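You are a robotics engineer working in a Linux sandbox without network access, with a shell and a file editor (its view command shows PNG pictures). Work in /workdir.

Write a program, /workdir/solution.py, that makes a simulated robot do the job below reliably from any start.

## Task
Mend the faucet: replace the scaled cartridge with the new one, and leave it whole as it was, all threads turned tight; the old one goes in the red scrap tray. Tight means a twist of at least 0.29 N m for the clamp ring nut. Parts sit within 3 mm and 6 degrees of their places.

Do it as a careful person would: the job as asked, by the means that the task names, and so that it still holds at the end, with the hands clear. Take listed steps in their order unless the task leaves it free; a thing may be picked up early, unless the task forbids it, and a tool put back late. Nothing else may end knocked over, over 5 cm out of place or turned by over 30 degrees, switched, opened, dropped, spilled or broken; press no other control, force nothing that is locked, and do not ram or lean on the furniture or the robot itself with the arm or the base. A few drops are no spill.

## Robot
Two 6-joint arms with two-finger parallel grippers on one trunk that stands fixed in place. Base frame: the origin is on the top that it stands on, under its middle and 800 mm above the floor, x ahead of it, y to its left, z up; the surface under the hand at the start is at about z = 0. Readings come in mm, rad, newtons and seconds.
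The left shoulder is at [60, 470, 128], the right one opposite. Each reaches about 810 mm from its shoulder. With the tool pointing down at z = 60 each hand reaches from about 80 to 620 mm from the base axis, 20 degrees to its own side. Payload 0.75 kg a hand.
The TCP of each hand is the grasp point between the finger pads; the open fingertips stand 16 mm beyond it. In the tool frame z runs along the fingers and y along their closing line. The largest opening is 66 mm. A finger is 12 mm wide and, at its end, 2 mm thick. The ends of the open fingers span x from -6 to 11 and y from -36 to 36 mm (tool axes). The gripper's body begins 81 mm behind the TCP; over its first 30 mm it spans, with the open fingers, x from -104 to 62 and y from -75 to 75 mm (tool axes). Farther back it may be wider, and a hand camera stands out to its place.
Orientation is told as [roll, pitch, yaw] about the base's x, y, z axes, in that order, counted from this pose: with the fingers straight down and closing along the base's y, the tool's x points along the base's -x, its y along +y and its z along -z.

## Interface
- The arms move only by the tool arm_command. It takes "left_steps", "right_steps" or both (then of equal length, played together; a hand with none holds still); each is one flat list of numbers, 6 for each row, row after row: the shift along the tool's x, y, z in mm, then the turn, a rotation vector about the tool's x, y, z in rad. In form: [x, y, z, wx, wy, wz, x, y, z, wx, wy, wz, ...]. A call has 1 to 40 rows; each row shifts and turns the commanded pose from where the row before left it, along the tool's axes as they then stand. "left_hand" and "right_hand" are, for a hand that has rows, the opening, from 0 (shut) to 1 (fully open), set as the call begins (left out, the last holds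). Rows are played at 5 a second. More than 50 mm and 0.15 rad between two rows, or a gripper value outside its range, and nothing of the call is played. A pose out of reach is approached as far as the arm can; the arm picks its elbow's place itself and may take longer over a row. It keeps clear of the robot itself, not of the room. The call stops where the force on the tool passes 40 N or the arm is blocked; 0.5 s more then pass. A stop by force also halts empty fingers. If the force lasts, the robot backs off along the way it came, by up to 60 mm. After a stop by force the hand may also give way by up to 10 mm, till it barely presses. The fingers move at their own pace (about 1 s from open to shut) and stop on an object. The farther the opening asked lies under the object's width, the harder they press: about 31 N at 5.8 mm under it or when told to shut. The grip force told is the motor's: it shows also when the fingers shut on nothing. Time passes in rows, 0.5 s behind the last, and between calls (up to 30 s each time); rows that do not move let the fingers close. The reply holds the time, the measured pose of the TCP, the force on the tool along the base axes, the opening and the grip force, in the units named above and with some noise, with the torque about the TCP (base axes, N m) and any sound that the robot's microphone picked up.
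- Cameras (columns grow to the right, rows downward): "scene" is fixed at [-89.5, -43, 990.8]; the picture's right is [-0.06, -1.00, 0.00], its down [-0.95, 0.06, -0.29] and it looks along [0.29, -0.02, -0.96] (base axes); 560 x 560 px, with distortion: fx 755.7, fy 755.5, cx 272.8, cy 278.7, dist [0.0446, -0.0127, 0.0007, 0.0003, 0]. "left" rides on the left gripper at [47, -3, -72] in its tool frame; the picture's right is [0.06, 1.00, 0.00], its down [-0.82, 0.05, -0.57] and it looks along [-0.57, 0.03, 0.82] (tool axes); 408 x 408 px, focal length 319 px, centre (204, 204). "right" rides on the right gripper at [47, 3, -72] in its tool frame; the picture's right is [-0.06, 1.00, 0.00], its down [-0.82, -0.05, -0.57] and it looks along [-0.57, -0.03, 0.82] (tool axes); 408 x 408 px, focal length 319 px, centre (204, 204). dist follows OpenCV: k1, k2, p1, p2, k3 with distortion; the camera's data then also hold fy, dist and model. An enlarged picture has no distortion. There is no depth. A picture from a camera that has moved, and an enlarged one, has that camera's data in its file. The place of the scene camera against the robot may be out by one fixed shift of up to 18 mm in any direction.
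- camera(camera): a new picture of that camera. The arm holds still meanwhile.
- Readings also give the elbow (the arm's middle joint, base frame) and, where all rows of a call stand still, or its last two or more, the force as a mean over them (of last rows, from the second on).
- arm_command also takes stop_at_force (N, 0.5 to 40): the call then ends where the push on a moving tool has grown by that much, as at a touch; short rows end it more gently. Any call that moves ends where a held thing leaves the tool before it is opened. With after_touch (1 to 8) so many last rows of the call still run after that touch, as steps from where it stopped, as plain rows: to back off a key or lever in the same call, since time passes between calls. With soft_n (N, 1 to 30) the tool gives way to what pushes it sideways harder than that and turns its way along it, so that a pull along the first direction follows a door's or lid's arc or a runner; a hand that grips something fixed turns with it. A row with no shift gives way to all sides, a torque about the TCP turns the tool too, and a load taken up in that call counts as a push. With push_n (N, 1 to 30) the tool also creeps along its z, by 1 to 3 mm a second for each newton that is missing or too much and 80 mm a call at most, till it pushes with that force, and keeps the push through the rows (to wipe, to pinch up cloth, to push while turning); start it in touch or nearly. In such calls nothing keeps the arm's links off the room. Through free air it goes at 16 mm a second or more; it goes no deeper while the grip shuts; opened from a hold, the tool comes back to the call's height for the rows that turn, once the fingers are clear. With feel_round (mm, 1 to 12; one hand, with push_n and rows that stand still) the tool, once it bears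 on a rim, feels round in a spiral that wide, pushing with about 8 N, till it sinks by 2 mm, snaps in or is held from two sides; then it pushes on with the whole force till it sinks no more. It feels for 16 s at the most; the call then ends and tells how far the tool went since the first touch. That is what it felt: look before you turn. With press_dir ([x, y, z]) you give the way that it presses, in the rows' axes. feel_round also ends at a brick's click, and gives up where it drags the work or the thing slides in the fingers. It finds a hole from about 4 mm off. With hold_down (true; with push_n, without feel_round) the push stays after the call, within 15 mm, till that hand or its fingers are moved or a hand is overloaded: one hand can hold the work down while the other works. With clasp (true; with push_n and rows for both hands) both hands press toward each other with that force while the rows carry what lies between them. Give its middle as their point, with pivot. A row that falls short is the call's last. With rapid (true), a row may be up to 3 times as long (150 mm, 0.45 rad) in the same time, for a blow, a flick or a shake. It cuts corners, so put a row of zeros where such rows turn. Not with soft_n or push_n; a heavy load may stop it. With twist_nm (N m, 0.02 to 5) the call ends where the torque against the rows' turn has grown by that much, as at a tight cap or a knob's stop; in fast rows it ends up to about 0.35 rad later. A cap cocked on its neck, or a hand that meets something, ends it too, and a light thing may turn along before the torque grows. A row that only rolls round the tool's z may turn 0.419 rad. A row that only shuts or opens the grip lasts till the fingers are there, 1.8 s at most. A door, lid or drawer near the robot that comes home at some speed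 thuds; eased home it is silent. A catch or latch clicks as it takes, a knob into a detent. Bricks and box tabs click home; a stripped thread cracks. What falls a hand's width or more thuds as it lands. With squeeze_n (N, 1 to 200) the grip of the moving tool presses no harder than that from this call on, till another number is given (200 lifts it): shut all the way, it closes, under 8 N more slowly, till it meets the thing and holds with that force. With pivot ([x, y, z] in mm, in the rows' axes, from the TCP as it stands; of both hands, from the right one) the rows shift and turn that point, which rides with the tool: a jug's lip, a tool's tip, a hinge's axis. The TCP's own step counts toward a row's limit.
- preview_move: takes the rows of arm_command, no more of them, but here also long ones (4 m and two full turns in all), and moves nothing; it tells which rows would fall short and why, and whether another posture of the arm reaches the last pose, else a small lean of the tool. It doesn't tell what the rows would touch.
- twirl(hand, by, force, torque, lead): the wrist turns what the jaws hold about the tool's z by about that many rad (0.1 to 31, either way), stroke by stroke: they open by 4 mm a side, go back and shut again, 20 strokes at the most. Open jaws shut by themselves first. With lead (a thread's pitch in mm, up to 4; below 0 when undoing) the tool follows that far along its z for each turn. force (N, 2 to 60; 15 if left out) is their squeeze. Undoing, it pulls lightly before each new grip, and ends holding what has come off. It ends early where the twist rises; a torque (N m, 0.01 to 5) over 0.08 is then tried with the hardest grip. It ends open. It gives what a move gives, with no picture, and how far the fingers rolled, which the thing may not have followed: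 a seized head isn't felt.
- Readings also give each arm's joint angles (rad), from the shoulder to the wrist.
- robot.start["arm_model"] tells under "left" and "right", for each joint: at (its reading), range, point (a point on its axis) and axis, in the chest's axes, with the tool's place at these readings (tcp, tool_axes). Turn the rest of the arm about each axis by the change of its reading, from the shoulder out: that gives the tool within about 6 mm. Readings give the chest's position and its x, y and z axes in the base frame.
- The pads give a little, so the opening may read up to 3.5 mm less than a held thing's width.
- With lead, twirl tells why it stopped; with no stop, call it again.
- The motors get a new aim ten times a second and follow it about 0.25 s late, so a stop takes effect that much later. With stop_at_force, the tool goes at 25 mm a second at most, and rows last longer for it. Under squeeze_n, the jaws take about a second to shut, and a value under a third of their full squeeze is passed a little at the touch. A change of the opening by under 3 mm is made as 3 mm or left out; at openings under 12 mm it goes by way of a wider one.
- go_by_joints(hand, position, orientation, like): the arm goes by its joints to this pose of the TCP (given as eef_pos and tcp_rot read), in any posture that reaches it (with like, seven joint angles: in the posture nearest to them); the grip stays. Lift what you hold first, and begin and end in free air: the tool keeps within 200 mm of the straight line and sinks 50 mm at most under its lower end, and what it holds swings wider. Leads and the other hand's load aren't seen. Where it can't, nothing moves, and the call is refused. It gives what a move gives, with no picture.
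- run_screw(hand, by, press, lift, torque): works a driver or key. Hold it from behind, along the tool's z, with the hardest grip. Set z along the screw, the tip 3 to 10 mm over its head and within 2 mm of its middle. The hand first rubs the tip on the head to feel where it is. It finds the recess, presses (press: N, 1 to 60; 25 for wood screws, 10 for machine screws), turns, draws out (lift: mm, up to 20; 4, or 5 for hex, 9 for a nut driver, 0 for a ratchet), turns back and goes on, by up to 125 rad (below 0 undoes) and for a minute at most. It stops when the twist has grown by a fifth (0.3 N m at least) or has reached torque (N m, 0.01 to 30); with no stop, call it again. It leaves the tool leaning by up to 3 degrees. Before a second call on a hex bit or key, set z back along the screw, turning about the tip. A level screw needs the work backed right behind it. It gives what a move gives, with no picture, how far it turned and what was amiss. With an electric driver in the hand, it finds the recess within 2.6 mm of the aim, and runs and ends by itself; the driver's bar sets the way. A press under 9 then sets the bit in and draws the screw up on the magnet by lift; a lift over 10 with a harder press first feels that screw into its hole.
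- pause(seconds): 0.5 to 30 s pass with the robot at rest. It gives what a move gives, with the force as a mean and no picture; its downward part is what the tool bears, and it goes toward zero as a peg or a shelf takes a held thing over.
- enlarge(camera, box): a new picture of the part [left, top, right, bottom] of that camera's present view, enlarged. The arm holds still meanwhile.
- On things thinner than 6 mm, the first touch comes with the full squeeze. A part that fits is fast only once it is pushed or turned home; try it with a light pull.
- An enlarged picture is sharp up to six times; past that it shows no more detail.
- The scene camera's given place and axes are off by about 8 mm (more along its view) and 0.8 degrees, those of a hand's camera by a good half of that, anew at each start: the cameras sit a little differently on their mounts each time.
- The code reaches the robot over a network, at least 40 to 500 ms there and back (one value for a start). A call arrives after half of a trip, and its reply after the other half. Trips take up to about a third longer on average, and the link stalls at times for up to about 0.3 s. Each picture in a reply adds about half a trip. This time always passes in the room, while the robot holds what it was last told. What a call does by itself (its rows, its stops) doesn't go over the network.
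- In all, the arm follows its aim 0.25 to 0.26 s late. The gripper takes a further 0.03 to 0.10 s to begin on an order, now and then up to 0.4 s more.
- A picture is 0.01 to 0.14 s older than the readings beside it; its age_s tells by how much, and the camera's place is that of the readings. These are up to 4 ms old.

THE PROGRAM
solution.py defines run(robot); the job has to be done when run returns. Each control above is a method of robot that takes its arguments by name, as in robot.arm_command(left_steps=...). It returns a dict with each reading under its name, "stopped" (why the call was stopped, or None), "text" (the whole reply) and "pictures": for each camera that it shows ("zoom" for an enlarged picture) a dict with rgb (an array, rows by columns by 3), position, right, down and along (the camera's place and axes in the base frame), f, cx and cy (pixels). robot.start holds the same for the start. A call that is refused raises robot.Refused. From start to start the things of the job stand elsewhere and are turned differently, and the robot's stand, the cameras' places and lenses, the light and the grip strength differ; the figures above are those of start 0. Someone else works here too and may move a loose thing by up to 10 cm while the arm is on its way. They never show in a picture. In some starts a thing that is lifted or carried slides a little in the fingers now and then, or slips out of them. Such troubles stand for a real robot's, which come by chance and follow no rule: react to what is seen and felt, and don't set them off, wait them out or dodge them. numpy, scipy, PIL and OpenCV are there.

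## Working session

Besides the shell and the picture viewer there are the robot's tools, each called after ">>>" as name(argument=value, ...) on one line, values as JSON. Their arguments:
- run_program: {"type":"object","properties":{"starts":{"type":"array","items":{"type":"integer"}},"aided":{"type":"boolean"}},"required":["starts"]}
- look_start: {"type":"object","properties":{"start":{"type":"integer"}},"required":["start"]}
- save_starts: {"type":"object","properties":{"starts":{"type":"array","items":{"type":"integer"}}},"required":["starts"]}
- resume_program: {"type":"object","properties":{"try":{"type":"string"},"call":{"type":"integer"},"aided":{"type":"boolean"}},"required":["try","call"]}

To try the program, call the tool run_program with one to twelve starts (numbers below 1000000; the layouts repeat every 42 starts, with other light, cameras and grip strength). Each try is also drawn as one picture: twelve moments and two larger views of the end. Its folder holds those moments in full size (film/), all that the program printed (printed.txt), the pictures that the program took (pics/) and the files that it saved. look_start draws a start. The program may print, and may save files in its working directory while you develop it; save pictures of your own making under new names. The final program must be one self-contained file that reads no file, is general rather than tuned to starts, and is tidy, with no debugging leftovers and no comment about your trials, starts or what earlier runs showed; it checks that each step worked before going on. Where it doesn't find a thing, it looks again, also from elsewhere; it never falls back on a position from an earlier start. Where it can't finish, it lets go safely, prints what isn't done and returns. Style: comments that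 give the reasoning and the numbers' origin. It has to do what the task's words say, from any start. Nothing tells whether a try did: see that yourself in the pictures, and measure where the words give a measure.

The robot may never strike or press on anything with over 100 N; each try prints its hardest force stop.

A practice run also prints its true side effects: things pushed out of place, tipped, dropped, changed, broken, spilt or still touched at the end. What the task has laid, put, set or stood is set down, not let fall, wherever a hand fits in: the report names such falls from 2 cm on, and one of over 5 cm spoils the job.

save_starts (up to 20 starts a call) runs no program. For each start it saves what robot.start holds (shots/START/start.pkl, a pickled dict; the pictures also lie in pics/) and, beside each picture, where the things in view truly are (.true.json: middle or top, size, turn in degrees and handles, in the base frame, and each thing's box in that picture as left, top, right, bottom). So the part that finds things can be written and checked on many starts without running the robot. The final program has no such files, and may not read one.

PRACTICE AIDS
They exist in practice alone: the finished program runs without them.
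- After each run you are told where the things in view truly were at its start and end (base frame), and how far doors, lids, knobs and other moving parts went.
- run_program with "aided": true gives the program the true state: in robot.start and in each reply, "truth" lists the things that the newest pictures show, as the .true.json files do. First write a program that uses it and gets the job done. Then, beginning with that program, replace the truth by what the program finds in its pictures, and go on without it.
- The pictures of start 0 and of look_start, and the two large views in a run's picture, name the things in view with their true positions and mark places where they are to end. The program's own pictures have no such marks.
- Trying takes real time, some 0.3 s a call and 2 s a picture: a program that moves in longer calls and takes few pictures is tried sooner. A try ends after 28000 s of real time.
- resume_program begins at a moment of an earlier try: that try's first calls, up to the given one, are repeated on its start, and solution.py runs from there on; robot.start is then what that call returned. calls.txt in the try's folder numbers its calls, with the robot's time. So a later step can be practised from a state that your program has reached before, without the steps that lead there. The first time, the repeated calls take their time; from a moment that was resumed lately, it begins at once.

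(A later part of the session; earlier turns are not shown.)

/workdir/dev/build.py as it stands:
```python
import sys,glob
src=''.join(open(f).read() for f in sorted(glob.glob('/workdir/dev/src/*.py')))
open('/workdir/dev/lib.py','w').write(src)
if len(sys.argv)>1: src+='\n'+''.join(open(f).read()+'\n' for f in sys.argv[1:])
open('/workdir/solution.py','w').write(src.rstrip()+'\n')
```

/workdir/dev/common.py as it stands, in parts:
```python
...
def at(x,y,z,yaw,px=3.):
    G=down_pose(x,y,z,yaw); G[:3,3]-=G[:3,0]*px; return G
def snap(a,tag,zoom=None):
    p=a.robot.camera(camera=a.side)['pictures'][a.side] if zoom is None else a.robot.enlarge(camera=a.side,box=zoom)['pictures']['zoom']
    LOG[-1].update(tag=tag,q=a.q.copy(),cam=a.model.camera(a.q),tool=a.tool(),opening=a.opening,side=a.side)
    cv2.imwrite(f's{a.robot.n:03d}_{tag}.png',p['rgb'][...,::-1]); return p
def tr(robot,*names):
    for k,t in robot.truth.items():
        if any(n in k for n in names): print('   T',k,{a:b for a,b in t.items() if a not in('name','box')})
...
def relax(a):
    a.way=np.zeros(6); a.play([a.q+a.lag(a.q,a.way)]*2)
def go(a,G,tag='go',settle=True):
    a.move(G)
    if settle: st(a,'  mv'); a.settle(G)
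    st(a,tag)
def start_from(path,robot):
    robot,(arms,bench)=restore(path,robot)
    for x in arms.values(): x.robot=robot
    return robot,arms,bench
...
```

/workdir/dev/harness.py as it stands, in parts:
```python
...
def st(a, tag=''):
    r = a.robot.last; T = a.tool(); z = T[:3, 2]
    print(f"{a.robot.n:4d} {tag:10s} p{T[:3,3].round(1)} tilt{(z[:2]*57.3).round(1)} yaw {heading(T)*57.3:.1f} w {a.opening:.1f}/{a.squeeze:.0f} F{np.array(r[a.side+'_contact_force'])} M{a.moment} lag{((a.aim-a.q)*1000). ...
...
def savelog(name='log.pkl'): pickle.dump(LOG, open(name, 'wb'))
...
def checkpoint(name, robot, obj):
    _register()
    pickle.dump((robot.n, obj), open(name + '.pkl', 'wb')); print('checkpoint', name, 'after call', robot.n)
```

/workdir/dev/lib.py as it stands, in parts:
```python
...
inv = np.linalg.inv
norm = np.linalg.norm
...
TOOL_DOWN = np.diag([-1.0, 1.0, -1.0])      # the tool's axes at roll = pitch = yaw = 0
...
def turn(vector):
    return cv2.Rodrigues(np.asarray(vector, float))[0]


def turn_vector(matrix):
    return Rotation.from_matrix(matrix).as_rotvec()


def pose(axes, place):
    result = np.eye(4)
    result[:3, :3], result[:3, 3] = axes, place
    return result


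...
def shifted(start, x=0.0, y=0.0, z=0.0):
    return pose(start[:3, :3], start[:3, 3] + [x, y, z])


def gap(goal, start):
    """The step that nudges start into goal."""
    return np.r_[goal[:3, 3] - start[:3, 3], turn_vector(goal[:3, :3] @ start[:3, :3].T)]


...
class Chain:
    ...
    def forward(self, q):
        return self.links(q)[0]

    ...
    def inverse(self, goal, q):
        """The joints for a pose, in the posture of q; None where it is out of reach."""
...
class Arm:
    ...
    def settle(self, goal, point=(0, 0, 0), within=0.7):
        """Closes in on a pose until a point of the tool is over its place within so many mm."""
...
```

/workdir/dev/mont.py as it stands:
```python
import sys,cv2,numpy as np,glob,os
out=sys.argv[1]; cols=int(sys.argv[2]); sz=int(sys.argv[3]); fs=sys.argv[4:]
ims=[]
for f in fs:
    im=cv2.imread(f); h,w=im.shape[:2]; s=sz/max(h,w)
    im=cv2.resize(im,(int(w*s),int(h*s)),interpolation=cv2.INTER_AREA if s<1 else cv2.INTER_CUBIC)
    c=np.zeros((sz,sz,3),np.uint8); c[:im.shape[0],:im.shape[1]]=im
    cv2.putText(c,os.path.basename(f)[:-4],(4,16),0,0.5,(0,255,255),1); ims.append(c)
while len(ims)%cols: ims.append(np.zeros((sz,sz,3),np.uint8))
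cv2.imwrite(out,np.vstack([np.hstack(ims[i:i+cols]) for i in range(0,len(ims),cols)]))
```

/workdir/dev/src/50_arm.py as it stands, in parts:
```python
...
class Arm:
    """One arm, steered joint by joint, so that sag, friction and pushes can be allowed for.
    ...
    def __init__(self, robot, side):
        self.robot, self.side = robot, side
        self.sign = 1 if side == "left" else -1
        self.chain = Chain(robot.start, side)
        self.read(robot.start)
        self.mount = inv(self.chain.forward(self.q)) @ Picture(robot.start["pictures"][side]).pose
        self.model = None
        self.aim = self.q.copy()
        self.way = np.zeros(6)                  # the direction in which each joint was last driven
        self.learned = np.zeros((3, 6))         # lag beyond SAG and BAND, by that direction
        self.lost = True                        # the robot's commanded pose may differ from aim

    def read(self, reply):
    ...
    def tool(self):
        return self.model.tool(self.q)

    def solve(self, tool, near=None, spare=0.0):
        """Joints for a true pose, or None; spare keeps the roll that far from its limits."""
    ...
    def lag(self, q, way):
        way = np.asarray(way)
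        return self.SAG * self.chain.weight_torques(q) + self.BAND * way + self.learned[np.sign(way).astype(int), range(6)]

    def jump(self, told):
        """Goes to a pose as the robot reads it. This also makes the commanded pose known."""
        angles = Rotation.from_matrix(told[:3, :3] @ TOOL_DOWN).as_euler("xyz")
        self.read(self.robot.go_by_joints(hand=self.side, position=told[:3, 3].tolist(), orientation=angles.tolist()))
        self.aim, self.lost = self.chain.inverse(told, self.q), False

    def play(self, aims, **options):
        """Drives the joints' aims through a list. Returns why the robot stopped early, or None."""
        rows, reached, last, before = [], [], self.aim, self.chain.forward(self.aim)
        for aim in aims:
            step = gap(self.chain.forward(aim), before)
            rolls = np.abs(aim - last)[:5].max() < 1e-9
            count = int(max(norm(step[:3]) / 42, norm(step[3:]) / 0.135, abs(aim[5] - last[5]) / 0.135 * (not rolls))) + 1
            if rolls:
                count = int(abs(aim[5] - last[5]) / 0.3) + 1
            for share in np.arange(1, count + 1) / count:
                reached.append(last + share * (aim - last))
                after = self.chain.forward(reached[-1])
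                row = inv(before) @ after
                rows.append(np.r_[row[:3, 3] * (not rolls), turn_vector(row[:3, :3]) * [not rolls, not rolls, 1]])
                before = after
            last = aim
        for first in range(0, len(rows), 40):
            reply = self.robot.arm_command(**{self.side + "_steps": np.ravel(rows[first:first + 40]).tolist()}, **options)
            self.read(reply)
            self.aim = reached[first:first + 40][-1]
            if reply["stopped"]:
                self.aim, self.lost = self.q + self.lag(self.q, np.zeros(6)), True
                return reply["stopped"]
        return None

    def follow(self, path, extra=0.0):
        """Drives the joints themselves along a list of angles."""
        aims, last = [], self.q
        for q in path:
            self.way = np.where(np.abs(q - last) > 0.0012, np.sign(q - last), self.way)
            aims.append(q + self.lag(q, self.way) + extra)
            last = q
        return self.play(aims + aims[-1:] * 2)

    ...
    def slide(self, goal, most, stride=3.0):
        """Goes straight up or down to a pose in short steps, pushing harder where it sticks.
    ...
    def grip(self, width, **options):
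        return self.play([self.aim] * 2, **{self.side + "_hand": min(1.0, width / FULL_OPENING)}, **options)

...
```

View /workdir/dev/a.png

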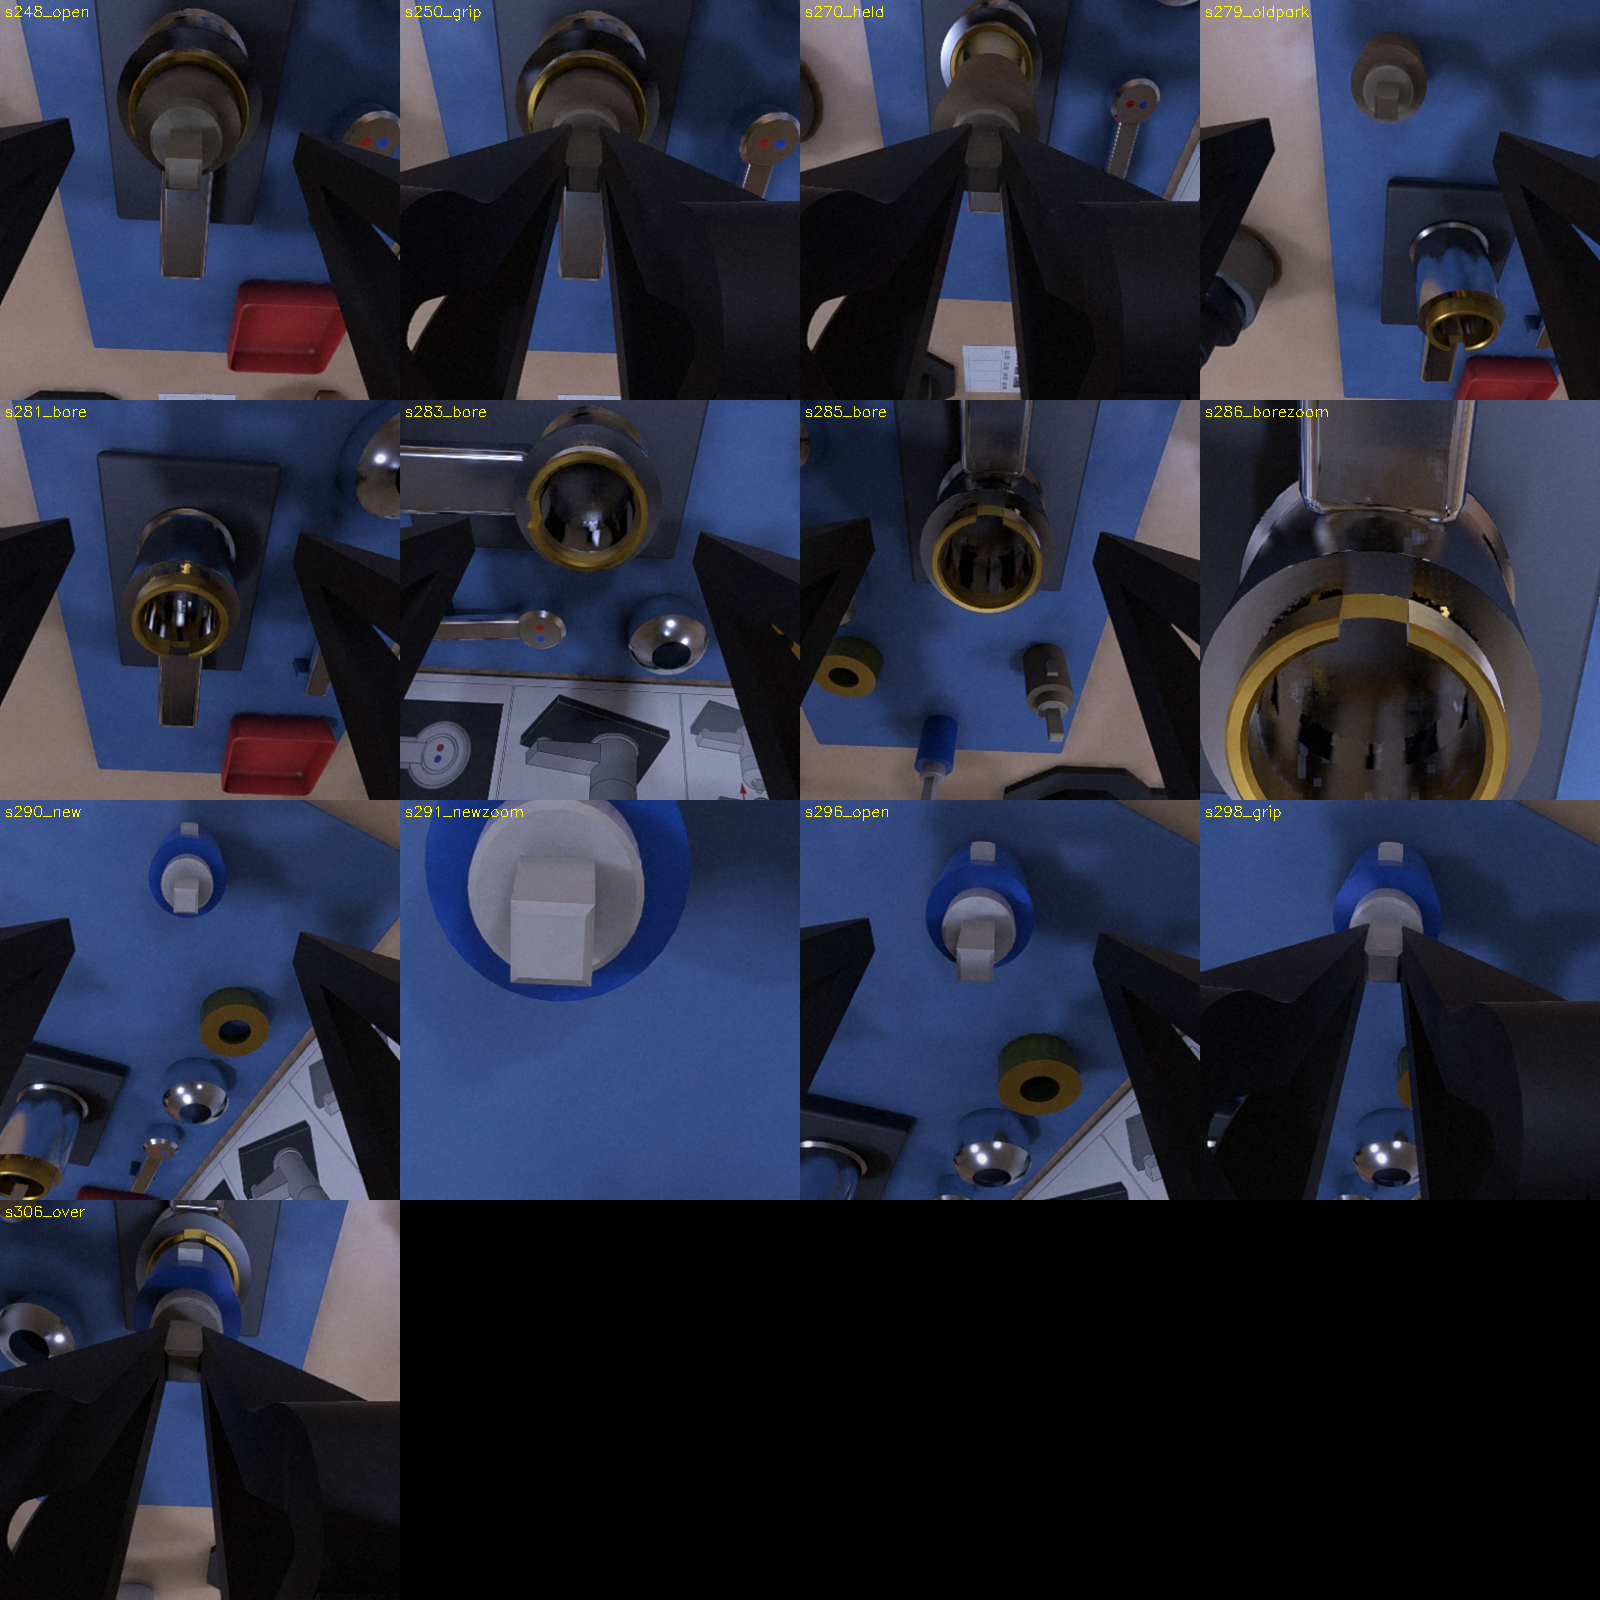

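```bash
cd /workdir; python3 - <<'EOF'
import re
p='dev/src/50_arm.py'; s=open(p).read()
a=s.index('    def jump(self'); b=s.index('    def follow(self')
s=s[:a]+'''    def jump(self, told):
        """Goes to a pose as the robot reads it. This also makes the commanded pose known."""
        angles = Rotation.from_matrix(told[:3, :3] @ TOOL_DOWN).as_euler("xyz")
        self.read(self.robot.go_by_joints(hand=self.side, position=told[:3, 3].tolist(), orientation=angles.tolist()))
        self.aim, self.commanded, self.lost = self.chain.inverse(told, self.q), told, False

    def play(self, aims, **options):
        """Drives the joints' aims through a list. Returns why the robot stopped early, or None."""
        rows, reached, last, commanded = [], [], self.aim, self.commanded
        for aim in aims:
            step = gap(self.chain.forward(aim), self.chain.forward(last))
            count = int(max(norm(step[:3]) / 42, norm(step[3:]) / 0.135, abs(aim[5] - last[5]) / 0.135)) + 1
            for share in np.arange(1, count + 1) / count:
                between = last + share * (aim - last)
                row = inv(commanded) @ self.chain.forward(between)
                # The robot keeps a row to 0.1 mm and 0.01 degrees; the next row makes up the rest.
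                shift, spin = row[:3, 3].round(1), np.radians(np.degrees(turn_vector(row[:3, :3])).round(2))
                commanded = commanded @ pose(turn(spin), shift)
                rows.append(np.r_[shift, spin])
                reached.append((between, commanded))
            last = aim
        for first in range(0, len(rows), 40):
            reply = self.robot.arm_command(**{self.side + "_steps": np.ravel(rows[first:first + 40]).tolist()}, **options)
            self.read(reply)
            self.aim, self.commanded = reached[first:first + 40][-1]
            if reply["stopped"]:
                self.aim, self.lost = self.q + self.lag(self.q, np.zeros(6)), True
                self.commanded = self.chain.forward(self.aim)
                return reply["stopped"]
        return None

'''+s[b:]
s=s.replace("        self.aim = self.q.copy()\n","        self.aim, self.commanded = self.q.copy(), self.chain.forward(self.q)\n")
open(p,'w').write(s)
EOF
cat > dev/e2.py <<'EOF'
def run(robot):
    robot,arms,bench=start_from('017_start2/c10',robot)
    a=arms['left']; nat=-math.pi/2; a.learned[:]=0
    try:
        a.jump(a.chain.forward(a.solve(shifted(a.tool(),z=12)))); st(a,'jump')
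        go(a,at(0,0,172,-nat)); snap(a,'over'); tr(robot,'new c')
        checkpoint('c11',robot,(arms,bench))
        print(a.slide(at(0,0,128,-nat),10,3)); snap(a,'in'); tr(robot,'new c')
        relax(a); st(a,'relax'); a.grip(66); st(a,'open'); go(a,at(0,0,160,-nat),settle=False); snap(a,'done'); tr(robot,'new c','body')
        checkpoint('c12',robot,(arms,bench))
    finally: savelog()
EOF
python3 dev/build.py dev/harness.py dev/common.py dev/e2.py
```

```text
(no output)
```

>>> resume_program(try="017_start2", call=306, aided=true)

```text
start 2: the program ran to its end; ended at 465 s after 24 calls; force stops 0; side effects: none; picture: runs/020_start2/film.png
truly, at the start (base frame, mm): new cartridge middle [238.0, 282.0, 46.0], turned 109.0 degrees; dome cover middle [200.0, 50.0, 102.0], turned -90.0 degrees; faucet handle middle [200.0, 16.0, 136.0], turned -90.0 degrees; scrap top [300.0, -180.0, 13.0], turned -90.0 degrees; faucet body middle [200.0, 22.0, 52.0], turned -90.0 degrees; red scrap tray middle [300.0, -180.0, 23.0], turned -90.0 degrees; blue work board middle [240.0, 40.0, 13.0], turned -90.0 degrees; faucet leaflet middle [483.0, 40.0, 133.0], turned -90.0 degrees; measuring jug middle [470.0, 370.0, 73.0], turned 140.0 degrees; glass cleaner spray trigger middle [463.0, 515.0, 225.0], turned to -0.0 degrees (shut 0.0, open 20.0); new toilet roll middle [510.0, -270.0, 57.0], turned 0.0 degrees; glass cleaner spray middle [500.0, 515.0, 135.0], turned 0.0 degrees; mug middle [300.0, 570.0, 48.0], turned 0.0 degrees
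truly, at the end (base frame, mm): new cartridge middle [200.0, 48.0, 98.0], turned -90.0 degrees; clamp ring nut middle [309.0, 191.0, 20.0], turned 23.0 degrees; dome cover middle [311.0, 111.0, 27.0], turned -90.0 degrees; faucet handle middle [310.0, -15.0, 23.0], turned -90.0 degrees; scaled cartridge middle [149.0, 177.0, 46.0], turned -89.0 degrees; scrap top [300.0, -180.0, 13.0], turned -90.0 degrees; faucet body middle [200.0, 21.0, 52.0], turned -90.0 degrees; blue work board middle [240.0, 40.0, 13.0], turned -90.0 degrees; faucet leaflet middle [483.0, 40.0, 133.0], turned -90.0 degrees; red scrap tray middle [300.0, -180.0, 23.0], turned -90.0 degrees; check stamp middle [400.0, -360.0, 35.0], turned -90.0 degrees; cleaning check card middle [230.0, -440.0, 0.0], turned -88.0 degrees; new toilet roll middle [510.0, -270.0, 57.0], turned 0.0 degrees; ink pad middle [414.0, -525.0, 7.0], turned 0.0 degrees; measuring jug middle [470.0, 370.0, 73.0], turned 140.0 degrees
truly, parts that move: glass cleaner spray trigger turns from 0 (shut) to 20 (open) degrees: -0 at the start, -0 to -0 on the way, -0 at the end
8] lag[ 0 -8 -1  2 -3 -3]  
 314 slide0     p[  0.4   3.  153.8] tilt[-0.1  0.5] yaw 90.2 w 8.0/33 F[1.1 0.2 3.1] M[ 0.19  0.15 -0.04] lag[  0 -11   4   2  -9  -3]  
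 315 slide0     p[  0.4   3.3 149.1] tilt[-0.1  0.4] yaw 90.2 w 8.0/33 F[ 0.8 -0.7  3.8] M[0.17 0.11 0.04] lag[ 1 -8  1  1 -6 -3]  
 316 slide0     p[  0.3   3.4 143.9] tilt[-0.   0.4] yaw 90.2 w 8.0/33 F[-0.2 -1.   3.3] M[0.14 0.1  0.01] lag[ 0 -8 -1  2 -4 -3]  
 317 slide0     p[  0.4   3.3 138.9] tilt[-0.   0.4] yaw 90.1 w 8.0/33 F[-0.1 -0.3  2.3] M[0.17 0.08 0.05] lag[ 0 -8  0  2 -5 -2]  
 318 slide0     p[  0.2   3.3 133.7] tilt[-0.   0.4] yaw 90.1 w 8.0/33 F[ 0.8 -0.3  3. ] M[0.14 0.08 0.07] lag[ 0 -8  0  2 -4 -2]  
 319 slide0     p[  0.1   3.4 132.7] tilt[-0.   0.3] yaw 90.1 w 8.0/33 F[ 1.1 -2.8 11.9] M[0.21 0.09 0.08] lag[  0  -4   8   1 -16  -2]  
 320 slide0     p[  0.1   3.5 132.6] tilt[0.1 0.2] yaw 90.1 w 8.0/33 F[ 0.5 -1.7 13.3] M[0.33 0.12 0.07] lag[ -1  -1   7   3 -15  -3]  
 321 slide2     p[  0.1   3.5 132.5] tilt[ 0.1 -0. ] yaw 90.1 w 8.0/33 F[ 0.5 -2.2 15.2] M[ 0.26  0.05 -0.02] lag[  0   6   7  -1 -10  -2]  
 322 slide3     p[  0.1   3.6 132.5] tilt[ 0.2 -0. ] yaw 90.1 w 8.0/32 F[ 0.8 -1.3 17.9] M[0.21 0.1  0.  ] lag[-1 13 12 -1 -9 -2]  
 323 slide6     p[  0.2   3.6 132.4] tilt[ 0.2 -0.1] yaw 90.0 w 8.0/32 F[-1.9  1.3 22.7] M[ 0.14 -0.06  0.03] lag[ 0 22 17 -4 -7 -1]  
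 324 slide9     p[  0.2   3.5 132.4] tilt[ 0.5 -0.2] yaw 90.0 w 8.0/33 F[-0.5 -3.3 28.7] M[ 0.09  0.02 -0.1 ] lag[-2 34 23 -3 -3 -3]  
 325 slide10    p[  0.2   3.5 132.3] tilt[ 0.5 -0.1] yaw 90.0 w 8.0/33 F[-1.8  0.1 29.5] M[-0.05 -0.12  0.  ] lag[-2 37 28 -4 -4 -3]  
False
   T new cartridge {'centre': [201.0, 47.0, 98.0], 'size': [38.0, 35.0, 74.0], 'yaw': -90.0, 'tilt': 0, 'foot_top_z': [61.0, 135.0]}
 327 relax      p[  0.1   4.  132.7] tilt[0.3 0. ] yaw 89.9 w 8.0/33 F[-4.1  7.9 -2.7] M[-0.12  0.02 -0.01] lag[  1 -14  -9  -1  -4   3]  
 328 open       p[  0.3   3.3 132.7] tilt[ 0.5 -0.2] yaw 90.0 w 65.8/0 F[-1.6  1.6 -1.3] M[-0.08  0.01 -0.02] lag[  0 -14  -9   0   0   0]  
 329 go         p[ -0.1   2.  158.7] tilt[-0.   0.2] yaw 89.8 w 65.8/0 F[-0.5 -0.9 -4.9] M[-0.08 -0.07  0.11] lag[ -6 -32 -15   4   1  -4]  
   T new cartridge {'centre': [200.0, 48.0, 98.0], 'size': [38.0, 35.0, 74.0], 'yaw': -90.0, 'tilt': 0, 'foot_top_z': [61.0, 135.0]}
   T faucet body {'centre': [200.0, 21.0, 52.0], 'size': [167.0, 100.0, 85.0], 'yaw': -90.0, 'tilt': 0, 'foot_top_z': [9.0, 94.0]}
checkpoint c12 after call 330
```

```bash
cd /workdir; head -12 runs/020_start2/printed.txt; python3 dev/mont.py dev/a.png 3 450 runs/020_start2/s*.png
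```

```text
 307 jump       p[ -0.2   5.9 174.5] tilt[-0.4  1.5] yaw 89.7 w 8.0/32 F[-3.3  8.6 -4.2] M[-0.08 -0.07  0.01] lag[  0  -8 -17   1   2   0]  
 308   mv       p[  0.1   2.8 169.3] tilt[-0.2  0.3] yaw 90.1 w 8.0/33 F[  5.7 -10.8   1.4] M[ 0.14 -0.02 -0.13] lag[  1 -30  -2   1  -2   6]  
 310 go         p[ -0.6   2.9 169.4] tilt[-0.3  0.2] yaw 90.2 w 8.0/33 F[-0.6 -0.3 -1.9] M[-0.11 -0.09  0.03] lag[  0 -18 -13   0   5   3]  
   T new cartridge {'centre': [199.0, 47.0, 135.0], 'size': [38.0, 35.0, 74.0], 'yaw': -90.0, 'tilt': 0, 'foot_top_z': [98.0, 172.0]}
checkpoint c11 after call 311
 312 slide0     p[ -0.1   2.7 163.7] tilt[-0.1  0. ] yaw 90.2 w 8.0/33 F[ 1.4 -3.2  4.5] M[0.11 0.08 0.02] lag[ 0 -7 -7 -1  5 -4]  
 313 slide0     p[  0.5   3.  158.6] tilt[-0.   0.3] yaw 90.2 w 8.0/33 F[ 1.9 -1.5  3.1] M[ 0.09  0.12 -0.08] lag[ 0 -8 -1  2 -3 -3]  
 314 slide0     p[  0.4   3.  153.8] tilt[-0.1  0.5] yaw 90.2 w 8.0/33 F[1.1 0.2 3.1] M[ 0.19  0.15 -0.04] lag[  0 -11   4   2  -9  -3]  
 315 slide0     p[  0.4   3.3 149.1] tilt[-0.1  0.4] yaw 90.2 w 8.0/33 F[ 0.8 -0.7  3.8] M[0.17 0.11 0.04] lag[ 1 -8  1  1 -6 -3]  
 316 slide0     p[  0.3   3.4 143.9] tilt[-0.   0.4] yaw 90.2 w 8.0/33 F[-0.2 -1.   3.3] M[0.14 0.1  0.01] lag[ 0 -8 -1  2 -4 -3]  
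 317 slide0     p[  0.4   3.3 138.9] tilt[-0.   0.4] yaw 90.1 w 8.0/33 F[-0.1 -0.3  2.3] M[0.17 0.08 0.05] lag[ 0 -8  0  2 -5 -2]  
 318 slide0     p[  0.2   3.3 133.7] tilt[-0.   0.4] yaw 90.1 w 8.0/33 F[ 0.8 -0.3  3. ] M[0.14 0.08 0.07] lag[ 0 -8  0  2 -4 -2]  
```

```bash
cd /workdir; cat > dev/e2.py <<'EOF'
def run(robot):
    robot,arms,bench=start_from('020_start2/c12',robot)
    a=arms['left']; nat=-math.pi/2; a.learned[:]=0
    try:
        c=np.array([109,141.])
        go(a,at(0,0,175,-nat),settle=False); go(a,at(*c,110,nat),settle=False); snap(a,'nut'); tr(robot,'nut')
        go(a,at(*c,60,nat)); go(a,at(*c,29,nat)); snap(a,'open'); a.grip(0); st(a,'grip'); snap(a,'grip'); tr(robot,'nut')
        go(a,at(*c,175,nat),settle=False); go(a,at(0,0,175,1.5),settle=False); go(a,at(0,0,162,1.5)); snap(a,'over'); tr(robot,'nut')
        checkpoint('c13',robot,(arms,bench))
        print(a.slide(at(0,0,100,1.5),2,5)); snap(a,'on'); tr(robot,'nut')
        checkpoint('c14',robot,(arms,bench))
        z=a.tool()[2,3]
        for k in range(10):
            spin(a,[0,0,z-0.12*k],1.5-0.5*k,-0.5,-0.12,lift=-3); st(a,'spin')
        snap(a,'spun'); tr(robot,'nut')
        checkpoint('c15',robot,(arms,bench))
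    finally: savelog()
EOF
python3 dev/build.py dev/harness.py dev/common.py dev/e2.py
```

```text
(no output)
```

>>> resume_program(try="020_start2", call=330, aided=true)

```text
start 2: the program ran to its end; ended at 530 s after 46 calls; force stops 0; side effects: mt nut is still touched; picture: runs/021_start2/film.png
truly, at the start (base frame, mm): new cartridge middle [238.0, 282.0, 46.0], turned 109.0 degrees; dome cover middle [200.0, 50.0, 102.0], turned -90.0 degrees; faucet handle middle [200.0, 16.0, 136.0], turned -90.0 degrees; scrap top [300.0, -180.0, 13.0], turned -90.0 degrees; faucet body middle [200.0, 22.0, 52.0], turned -90.0 degrees; red scrap tray middle [300.0, -180.0, 23.0], turned -90.0 degrees; blue work board middle [240.0, 40.0, 13.0], turned -90.0 degrees; faucet leaflet middle [483.0, 40.0, 133.0], turned -90.0 degrees; measuring jug middle [470.0, 370.0, 73.0], turned 140.0 degrees; glass cleaner spray trigger middle [463.0, 515.0, 225.0], turned to -0.0 degrees (shut 0.0, open 20.0); new toilet roll middle [510.0, -270.0, 57.0], turned 0.0 degrees; glass cleaner spray middle [500.0, 515.0, 135.0], turned 0.0 degrees; mug middle [300.0, 570.0, 48.0], turned 0.0 degrees
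truly, at the end (base frame, mm): new cartridge middle [201.0, 48.0, 98.0], turned -90.0 degrees; clamp ring nut middle [200.0, 50.0, 101.0], turned -88.0 degrees; dome cover middle [311.0, 111.0, 27.0], turned -90.0 degrees; faucet handle middle [310.0, -14.0, 23.0], turned -90.0 degrees; scaled cartridge middle [149.0, 177.0, 46.0], turned -89.0 degrees; scrap top [300.0, -180.0, 13.0], turned -90.0 degrees; faucet body middle [200.0, 21.0, 52.0], turned -90.0 degrees; blue work board middle [240.0, 40.0, 13.0], turned -90.0 degrees; red scrap tray middle [300.0, -180.0, 23.0], turned -90.0 degrees; faucet leaflet middle [483.0, 40.0, 133.0], turned -90.0 degrees; check stamp middle [400.0, -360.0, 35.0], turned -90.0 degrees; cleaning check card middle [230.0, -440.0, 0.0], turned -88.0 degrees; new toilet roll middle [510.0, -270.0, 57.0], turned 0.0 degrees; ink pad middle [414.0, -525.0, 7.0], turned 0.0 degrees; measuring jug middle [470.0, 370.0, 73.0], turned 140.0 degrees
truly, parts that move: glass cleaner spray trigger turns from 0 (shut) to 20 (open) degrees: -0 at the start, -0 to -0 on the way, -0 at the end
w 85.9 w 48.0/33 F[ 0.8 -1.8  2.5] M[0.05 0.11 0.07] lag[ 0 -7 -7  2  3  0]  
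 360 slide0     p[  0.1   3.7 110.8] tilt[ 0.1 -0. ] yaw 85.9 w 48.0/33 F[ 0.3 -0.7  2.6] M[0.09 0.1  0.05] lag[-1 -3 -8  0  3  0]  
 361 slide0     p[  0.    4.  109.6] tilt[ 0.1 -0.1] yaw 86.0 w 48.0/33 F[ 2.2 -1.3 13.4] M[ 0.33  0.33 -0.01] lag[ 0  3 -1  0 -9  0]  
 362 slide0     p[  0.    4.  109.6] tilt[ 0.1 -0.2] yaw 85.9 w 48.0/33 F[ 1.2 -1.8 14. ] M[ 0.3   0.27 -0.02] lag[  0   6  -1   0 -10   1]  
 363 slide2     p[  0.    4.  109.5] tilt[ 0.1 -0.2] yaw 85.9 w 48.0/33 F[ 1.2 -1.  15.6] M[ 0.31  0.22 -0.06] lag[ 0 11  2 -2 -8  1]  
 364 slide2     p[  0.    4.  109.5] tilt[ 0.1 -0.2] yaw 85.9 w 48.0/33 F[-1.7  7.2 14.3] M[-0.16  0.09 -0.07] lag[ 0 13  4 -3 -9  1]  
False
   T clamp ring nut {'centre': [200.0, 49.0, 102.0], 'size': [49.0, 49.0, 22.0], 'yaw': -161.0, 'tilt': 0, 'foot_top_z': [91.0, 113.0]}
checkpoint c14 after call 365
 366 spin       p[  2.2   3.1 109.5] tilt[0.2 0.5] yaw 57.1 w 48.0/33 F[-3.3  6.   5.1] M[-0.16 -0.32  0.16] lag[-2  2 -9  2 -3 -6]  
 367 spin       p[  3.4   1.7 109.1] tilt[0.1 0.1] yaw 28.6 w 48.0/33 F[-4.  8.  5.] M[-0.26 -0.23  0.16] lag[ -4   3 -12   2  -4  -6]  
 368 spin       p[  4.1  -0.5 109.1] tilt[0.1 0.1] yaw 0.1 w 48.0/33 F[-4.  9.  6.] M[-0.27 -0.21  0.12] lag[-4  1 -9  1 -5 -7]  
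 369 spin       p[  3.6  -2.4 108.9] tilt[ 0.3 -0.3] yaw -28.8 w 48.0/34 F[-1.4  3.9 -6.3] M[-0.07  0.    0.18] lag[  4 -17 -15   2   6  -5]  
 370 spin       p[  2.1  -3.9 108.9] tilt[-0.  -0.1] yaw -57.2 w 48.0/33 F[-1.4  5.5  5.9] M[-0.16 -0.07  0.15] lag[ 5  0 -7 -2  4 -8]  
 371 spin       p[  0.4  -4.7 108.7] tilt[ 0.2 -0.4] yaw -85.4 w 48.0/33 F[  3.8 -10.4   6.3] M[0.21 0.28 0.15] lag[  3 -18   7   0   5 -17]  
 372 spin       p[ -1.7  -4.3 108.7] tilt[-0.  -0.4] yaw -114.5 w 48.0/33 F[  5.5 -13.9   4.6] M[0.3  0.37 0.14] lag[  4 -17   6  -4  12  -8]  
 373 spin       p[ -3.5  -3.  108.5] tilt[ 0.2 -0.2] yaw -143.5 w 48.0/32 F[  4.8 -14.7   3.6] M[0.11 0.26 0.18] lag[  1 -17   6  -5  10  -7]  
 374 spin       p[ -3.9  -1.  108.2] tilt[ 0.1 -0.2] yaw -172.2 w 48.0/33 F[  2.5 -12.1   3.8] M[ 0.02 -0.12  0.15] lag[ -7 -16   4  -1   9  -4]  
 375 spin       p[ -4.    1.  108.1] tilt[ 0.  -0.1] yaw 159.5 w 48.0/33 F[ 1.4 -9.9  3.9] M[ 0.12 -0.13  0.09] lag[ -8 -15   3  -1   9  -9]  
   T clamp ring nut {'centre': [200.0, 50.0, 101.0], 'size': [49.0, 49.0, 22.0], 'yaw': -88.0, 'tilt': 0, 'foot_top_z': [90.0, 112.0]}
checkpoint c15 after call 376
```

```bash
cd /workdir; head -32 runs/021_start2/printed.txt
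```

```text
 331 go         p[ -0.3   1.5 172.5] tilt[-0.1  0.2] yaw 89.9 w 65.8/0 F[-0.1 -0.8 -5. ] M[-0.12 -0.1  -0.13] lag[ -6 -33 -15   3   3   5]  
 332 go         p[109.1 137.2 109.9] tilt[-0.1  0. ] yaw -90.1 w 65.8/0 F[ 5.8 -7.  -0.1] M[0.12 0.01 0.07] lag[ -5 -28   3   2  -4  -6]  
   T clamp ring nut {'centre': [309.0, 191.0, 20.0], 'size': [49.0, 49.0, 22.0], 'yaw': 23.0, 'tilt': 0, 'foot_top_z': [9.0, 31.0]}
 334   mv       p[108.  138.2  58.9] tilt[-0.2  0.2] yaw -90.3 w 65.8/0 F[-0.6 -1.1  3.2] M[0.13 0.03 0.01] lag[-6 -3  0  2 -4 -1]  
 336 go         p[109.1 137.6  58.6] tilt[-0.   0.1] yaw -90.5 w 65.8/0 F[ 0.1 -0.6 -0.6] M[-0.03  0.11  0.04] lag[ -1 -16  -8  -3  -3   0]  
 337   mv       p[108.2 139.8  27.3] tilt[-0.1  0.5] yaw -89.9 w 65.8/0 F[ 1.6 -0.5  3.4] M[ 0.02  0.12 -0.11] lag[-1 -4 -2  3 -5 -1]  
 339 go         p[108.9 137.8  27.4] tilt[ 0.2 -0.1] yaw -89.7 w 65.8/0 F[-0.8  1.5 -0.5] M[0.14 0.05 0.04] lag[ -1 -14 -12  -2   0  -2]  
 341 grip       p[109.2 137.7  27.5] tilt[ 0.2 -0.1] yaw -89.7 w 48.0/33 F[-0.5  0.9  0. ] M[0.13 0.02 0.05] lag[ -1 -15 -11  -2  -1  -2]  
   T clamp ring nut {'centre': [310.0, 190.0, 20.0], 'size': [49.0, 49.0, 22.0], 'yaw': 23.0, 'tilt': 0, 'foot_top_z': [9.0, 31.0]}
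 343 go         p[109.3 139.  174.2] tilt[0.2 0.2] yaw -89.8 w 48.0/33 F[ 0.1  0.2 -4.4] M[-0.05 -0.07  0.14] lag[  0 -24 -23   1   6 -11]  
 344 go         p[  1.    4.8 172.7] tilt[0.2 0.3] yaw 85.9 w 48.0/33 F[-2.5  9.7 -3.1] M[ 0.01  0.03 -0.12] lag[  5  -2 -30   2   9   5]  
 345   mv       p[  0.3   2.3 158.9] tilt[-0.2  0. ] yaw 86.0 w 48.0/33 F[ 0.3 -1.1  2.8] M[ 0.12 -0.04 -0.04] lag[ 6 -8 -4  0  3  5]  
 352 go         p[  0.4   2.8 158.7] tilt[-0.2  0.2] yaw 86.0 w 48.0/33 F[ 0.9 -3.4 -1. ] M[-0.1  -0.1   0.04] lag[  1 -19 -13   2  10   5]  
   T clamp ring nut {'centre': [200.0, 49.0, 151.0], 'size': [49.0, 49.0, 22.0], 'yaw': -161.0, 'tilt': 0, 'foot_top_z': [140.0, 162.0]}
checkpoint c13 after call 353
 354 slide0     p[  0.1   4.  149.8] tilt[-0.1  0.5] yaw 86.0 w 48.0/33 F[-1.2  4.7 -0.5] M[-0.12  0.03 -0.01] lag[  0 -10  -9  -1   1   0]  
 355 slide0     p[  0.6   3.5 143.5] tilt[-0.   0.4] yaw 86.0 w 48.0/33 F[ 0.2 -1.1  3.3] M[0.13 0.1  0.09] lag[ 0 -9  0  1 -6 -1]  
 356 slide0     p[  0.6   4.  136.3] tilt[-0.   0.4] yaw 85.9 w 48.0/33 F[ 0.3 -1.2  3.2] M[0.08 0.08 0.06] lag[ 1 -8 -5  0 -2  1]  
 357 slide0     p[  0.4   4.1 130.2] tilt[-0.1  0.4] yaw 86.0 w 48.0/32 F[ 0.5 -1.6  2.2] M[0.11 0.08 0.1 ] lag[ 0 -7 -3  0 -5  0]  
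 358 slide0     p[  0.6   3.2 123.8] tilt[-0.1  0.4] yaw 86.0 w 48.0/33 F[-0.4 -0.7  3. ] M[0.09 0.1  0.06] lag[  0 -10   1   0  -6  -1]  
 359 slide0     p[  0.6   3.4 116.8] tilt[0.1 0.1] yaw 85.9 w 48.0/33 F[ 0.8 -1.8  2.5] M[0.05 0.11 0.07] lag[ 0 -7 -7  2  3  0]  
 360 slide0     p[  0.1   3.7 110.8] tilt[ 0.1 -0. ] yaw 85.9 w 48.0/33 F[ 0.3 -0.7  2.6] M[0.09 0.1  0.05] lag[-1 -3 -8  0  3  0]  
 361 slide0     p[  0.    4.  109.6] tilt[ 0.1 -0.1] yaw 86.0 w 48.0/33 F[ 2.2 -1.3 13.4] M[ 0.33  0.33 -0.01] lag[ 0  3 -1  0 -9  0]  
 362 slide0     p[  0.    4.  109.6] tilt[ 0.1 -0.2] yaw 85.9 w 48.0/33 F[ 1.2 -1.8 14. ] M[ 0.3   0.27 -0.02] lag[  0   6  -1   0 -10   1]  
 363 slide2     p[  0.    4.  109.5] tilt[ 0.1 -0.2] yaw 85.9 w 48.0/33 F[ 1.2 -1.  15.6] M[ 0.31  0.22 -0.06] lag[ 0 11  2 -2 -8  1]  
 364 slide2     p[  0.    4.  109.5] tilt[ 0.1 -0.2] yaw 85.9 w 48.0/33 F[-1.7  7.2 14.3] M[-0.16  0.09 -0.07] lag[ 0 13  4 -3 -9  1]  
False
   T clamp ring nut {'centre': [200.0, 49.0, 102.0], 'size': [49.0, 49.0, 22.0], 'yaw': -161.0, 'tilt': 0, 'foot_top_z': [91.0, 113.0]}
checkpoint c14 after call 365
 366 spin       p[  2.2   3.1 109.5] tilt[0.2 0.5] yaw 57.1 w 48.0/33 F[-3.3  6.   5.1] M[-0.16 -0.32  0.16] lag[-2  2 -9  2 -3 -6]  
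 367 spin       p[  3.4   1.7 109.1] tilt[0.1 0.1] yaw 28.6 w 48.0/33 F[-4.  8.  5.] M[-0.26 -0.23  0.16] lag[ -4   3 -12   2  -4  -6]  
 368 spin       p[  4.1  -0.5 109.1] tilt[0.1 0.1] yaw 0.1 w 48.0/33 F[-4.  9.  6.] M[-0.27 -0.21  0.12] lag[-4  1 -9  1 -5 -7]  
```

```bash
cd /workdir; cat > dev/e2.py <<'EOF'
def run(robot):
    robot,arms,bench=start_from('021_start2/c15',robot)
    a=arms['left']; nat=-math.pi/2; a.learned[:]=0
    def regrip(z,y0,y1):
        relax(a); a.grip(60); spin(a,[0,0,z],y0,y1-y0); a.settle(at(0,0,z,y1)); a.grip(0); st(a,'regrip')
    try:
        z=107.5
        for s in range(2):
            regrip(z,-3.5,1.5); z=a.tool()[2,3]
            spin(a,[0,0,z],1.5,-5,-1.2,lift=-2); st(a,'spin'); tr(robot,'nut'); z=106.5
        regrip(z,-3.5,1.5); z=a.tool()[2,3]
        checkpoint('c16',robot,(arms,bench))
        y=1.5
        for k in range(40):
            d=-0.25 if a.moment[2]<0.22 else -0.04
            spin(a,[0,0,z],y,d,0,lift=-1); y+=d; st(a,'spin')
            if a.moment[2]>0.22: tr(robot,'nut','body')
            if a.moment[2]>1.2 or y<-3.5: break
    finally: savelog()
EOF
python3 dev/build.py dev/harness.py dev/common.py dev/e2.py
```

```text
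(no output)
```

>>> resume_program(try="021_start2", call=376, aided=true)

```text
start 2: the program ran to its end; ended at 649 s after 66 calls; force stops 0; side effects: mt nut is still touched; picture: runs/022_start2/film.png
truly, at the start (base frame, mm): new cartridge middle [238.0, 282.0, 46.0], turned 109.0 degrees; dome cover middle [200.0, 50.0, 102.0], turned -90.0 degrees; faucet handle middle [200.0, 16.0, 136.0], turned -90.0 degrees; scrap top [300.0, -180.0, 13.0], turned -90.0 degrees; faucet body middle [200.0, 22.0, 52.0], turned -90.0 degrees; red scrap tray middle [300.0, -180.0, 23.0], turned -90.0 degrees; blue work board middle [240.0, 40.0, 13.0], turned -90.0 degrees; faucet leaflet middle [483.0, 40.0, 133.0], turned -90.0 degrees; measuring jug middle [470.0, 370.0, 73.0], turned 140.0 degrees; glass cleaner spray trigger middle [463.0, 515.0, 225.0], turned to -0.0 degrees (shut 0.0, open 20.0); new toilet roll middle [510.0, -270.0, 57.0], turned 0.0 degrees; glass cleaner spray middle [500.0, 515.0, 135.0], turned 0.0 degrees; mug middle [300.0, 570.0, 48.0], turned 0.0 degrees
truly, at the end (base frame, mm): new cartridge middle [192.0, 50.0, 98.0], turned -99.0 degrees; clamp ring nut middle [192.0, 51.0, 98.0], turned 172.0 degrees; dome cover middle [311.0, 111.0, 27.0], turned -90.0 degrees; faucet handle middle [310.0, -14.0, 23.0], turned -90.0 degrees; scaled cartridge middle [149.0, 177.0, 46.0], turned -89.0 degrees; scrap top [300.0, -180.0, 13.0], turned -90.0 degrees; faucet body middle [188.0, 23.0, 52.0], turned -99.0 degrees; blue work board middle [240.0, 40.0, 13.0], turned -90.0 degrees; red scrap tray middle [300.0, -180.0, 23.0], turned -90.0 degrees; faucet leaflet middle [483.0, 40.0, 133.0], turned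 -90.0 degrees; check stamp middle [400.0, -360.0, 35.0], turned -90.0 degrees; cleaning check card middle [230.0, -440.0, 0.0], turned -88.0 degrees; new toilet roll middle [510.0, -270.0, 57.0], turned 0.0 degrees; ink pad middle [414.0, -525.0, 7.0], turned 0.0 degrees; measuring jug middle [470.0, 370.0, 73.0], turned 140.0 degrees
truly, parts that move: glass cleaner spray trigger turns from 0 (shut) to 20 (open) degrees: -0 at the start, -0 to -0 on the way, -0 at the end
.56] lag[ 16 -25 -16   8  13 -23]  
   T clamp ring nut {'centre': [199.0, 49.0, 98.0], 'size': [49.0, 49.0, 22.0], 'yaw': 179.0, 'tilt': 0, 'foot_top_z': [87.0, 109.0]}
   T faucet body {'centre': [198.0, 21.0, 52.0], 'size': [167.0, 100.0, 85.0], 'yaw': -92.0, 'tilt': 0, 'foot_top_z': [9.0, 94.0]}
 437 spin       p[  2.8  -0.8 104.2] tilt[ 0.4 -0.4] yaw -178.7 w 47.8/31 F[  0.9   2.6 -12.4] M[-0.28 -0.11  0.46] lag[ 14 -26 -13   7  12 -19]  
   T clamp ring nut {'centre': [198.0, 49.0, 98.0], 'size': [49.0, 49.0, 22.0], 'yaw': 178.0, 'tilt': 0, 'foot_top_z': [87.0, 109.0]}
   T faucet body {'centre': [196.0, 21.0, 52.0], 'size': [167.0, 100.0, 85.0], 'yaw': -93.0, 'tilt': 0, 'foot_top_z': [9.0, 94.0]}
 438 spin       p[  3.3  -0.9 104.1] tilt[ 0.4 -0.4] yaw 179.3 w 47.8/30 F[  7.1 -16.7   0.4] M[ 0.44 -0.04  0.54] lag[ 15 -27   6   6  12 -22]  
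   T clamp ring nut {'centre': [197.0, 49.0, 98.0], 'size': [49.0, 49.0, 22.0], 'yaw': 177.0, 'tilt': 0, 'foot_top_z': [87.0, 109.0]}
   T faucet body {'centre': [195.0, 21.0, 52.0], 'size': [167.0, 100.0, 85.0], 'yaw': -94.0, 'tilt': 0, 'foot_top_z': [9.0, 94.0]}
 439 spin       p[  3.8  -0.8 104.1] tilt[ 0.5 -0.5] yaw 177.4 w 47.8/31 F[  7.8 -14.1  -1. ] M[ 0.17 -0.04  0.61] lag[ 16 -26   5   8  16 -29]  
   T clamp ring nut {'centre': [197.0, 49.0, 98.0], 'size': [49.0, 49.0, 22.0], 'yaw': 177.0, 'tilt': 0, 'foot_top_z': [87.0, 109.0]}
   T faucet body {'centre': [195.0, 21.0, 52.0], 'size': [167.0, 100.0, 85.0], 'yaw': -94.0, 'tilt': 0, 'foot_top_z': [9.0, 94.0]}
 440 spin       p[  2.5  -1.3 104.1] tilt[ 0.3 -0.7] yaw 174.5 w 47.5/30 F[  5.2 -10.8  -0.1] M[ 0.17 -0.05  0.43] lag[ 15 -26   5   3  17 -19]  
   T clamp ring nut {'centre': [195.0, 49.0, 98.0], 'size': [49.0, 49.0, 22.0], 'yaw': 175.0, 'tilt': 0, 'foot_top_z': [87.0, 109.0]}
   T faucet body {'centre': [193.0, 20.0, 52.0], 'size': [167.0, 100.0, 85.0], 'yaw': -96.0, 'tilt': 0, 'foot_top_z': [9.0, 94.0]}
 441 spin       p[  3.   -2.2 103.8] tilt[ 0.4 -0.9] yaw 171.6 w 47.0/28 F[  6.9 -17.6   0.3] M[0.24 0.09 0.21] lag[ 15 -27   5   2  22  -8]  
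 442 spin       p[  3.8  -3.4 104. ] tilt[ 0.6 -1.4] yaw 157.9 w 44.0/27 F[  6.1 -15.4   0.3] M[-0.04 -0.22  0.41] lag[ 14 -27   6   4  30 -20]  
   T clamp ring nut {'centre': [192.0, 51.0, 98.0], 'size': [49.0, 49.0, 22.0], 'yaw': 172.0, 'tilt': 0, 'foot_top_z': [87.0, 109.0]}
   T faucet body {'centre': [188.0, 23.0, 52.0], 'size': [167.0, 100.0, 85.0], 'yaw': -99.0, 'tilt': 0, 'foot_top_z': [9.0, 94.0]}
```

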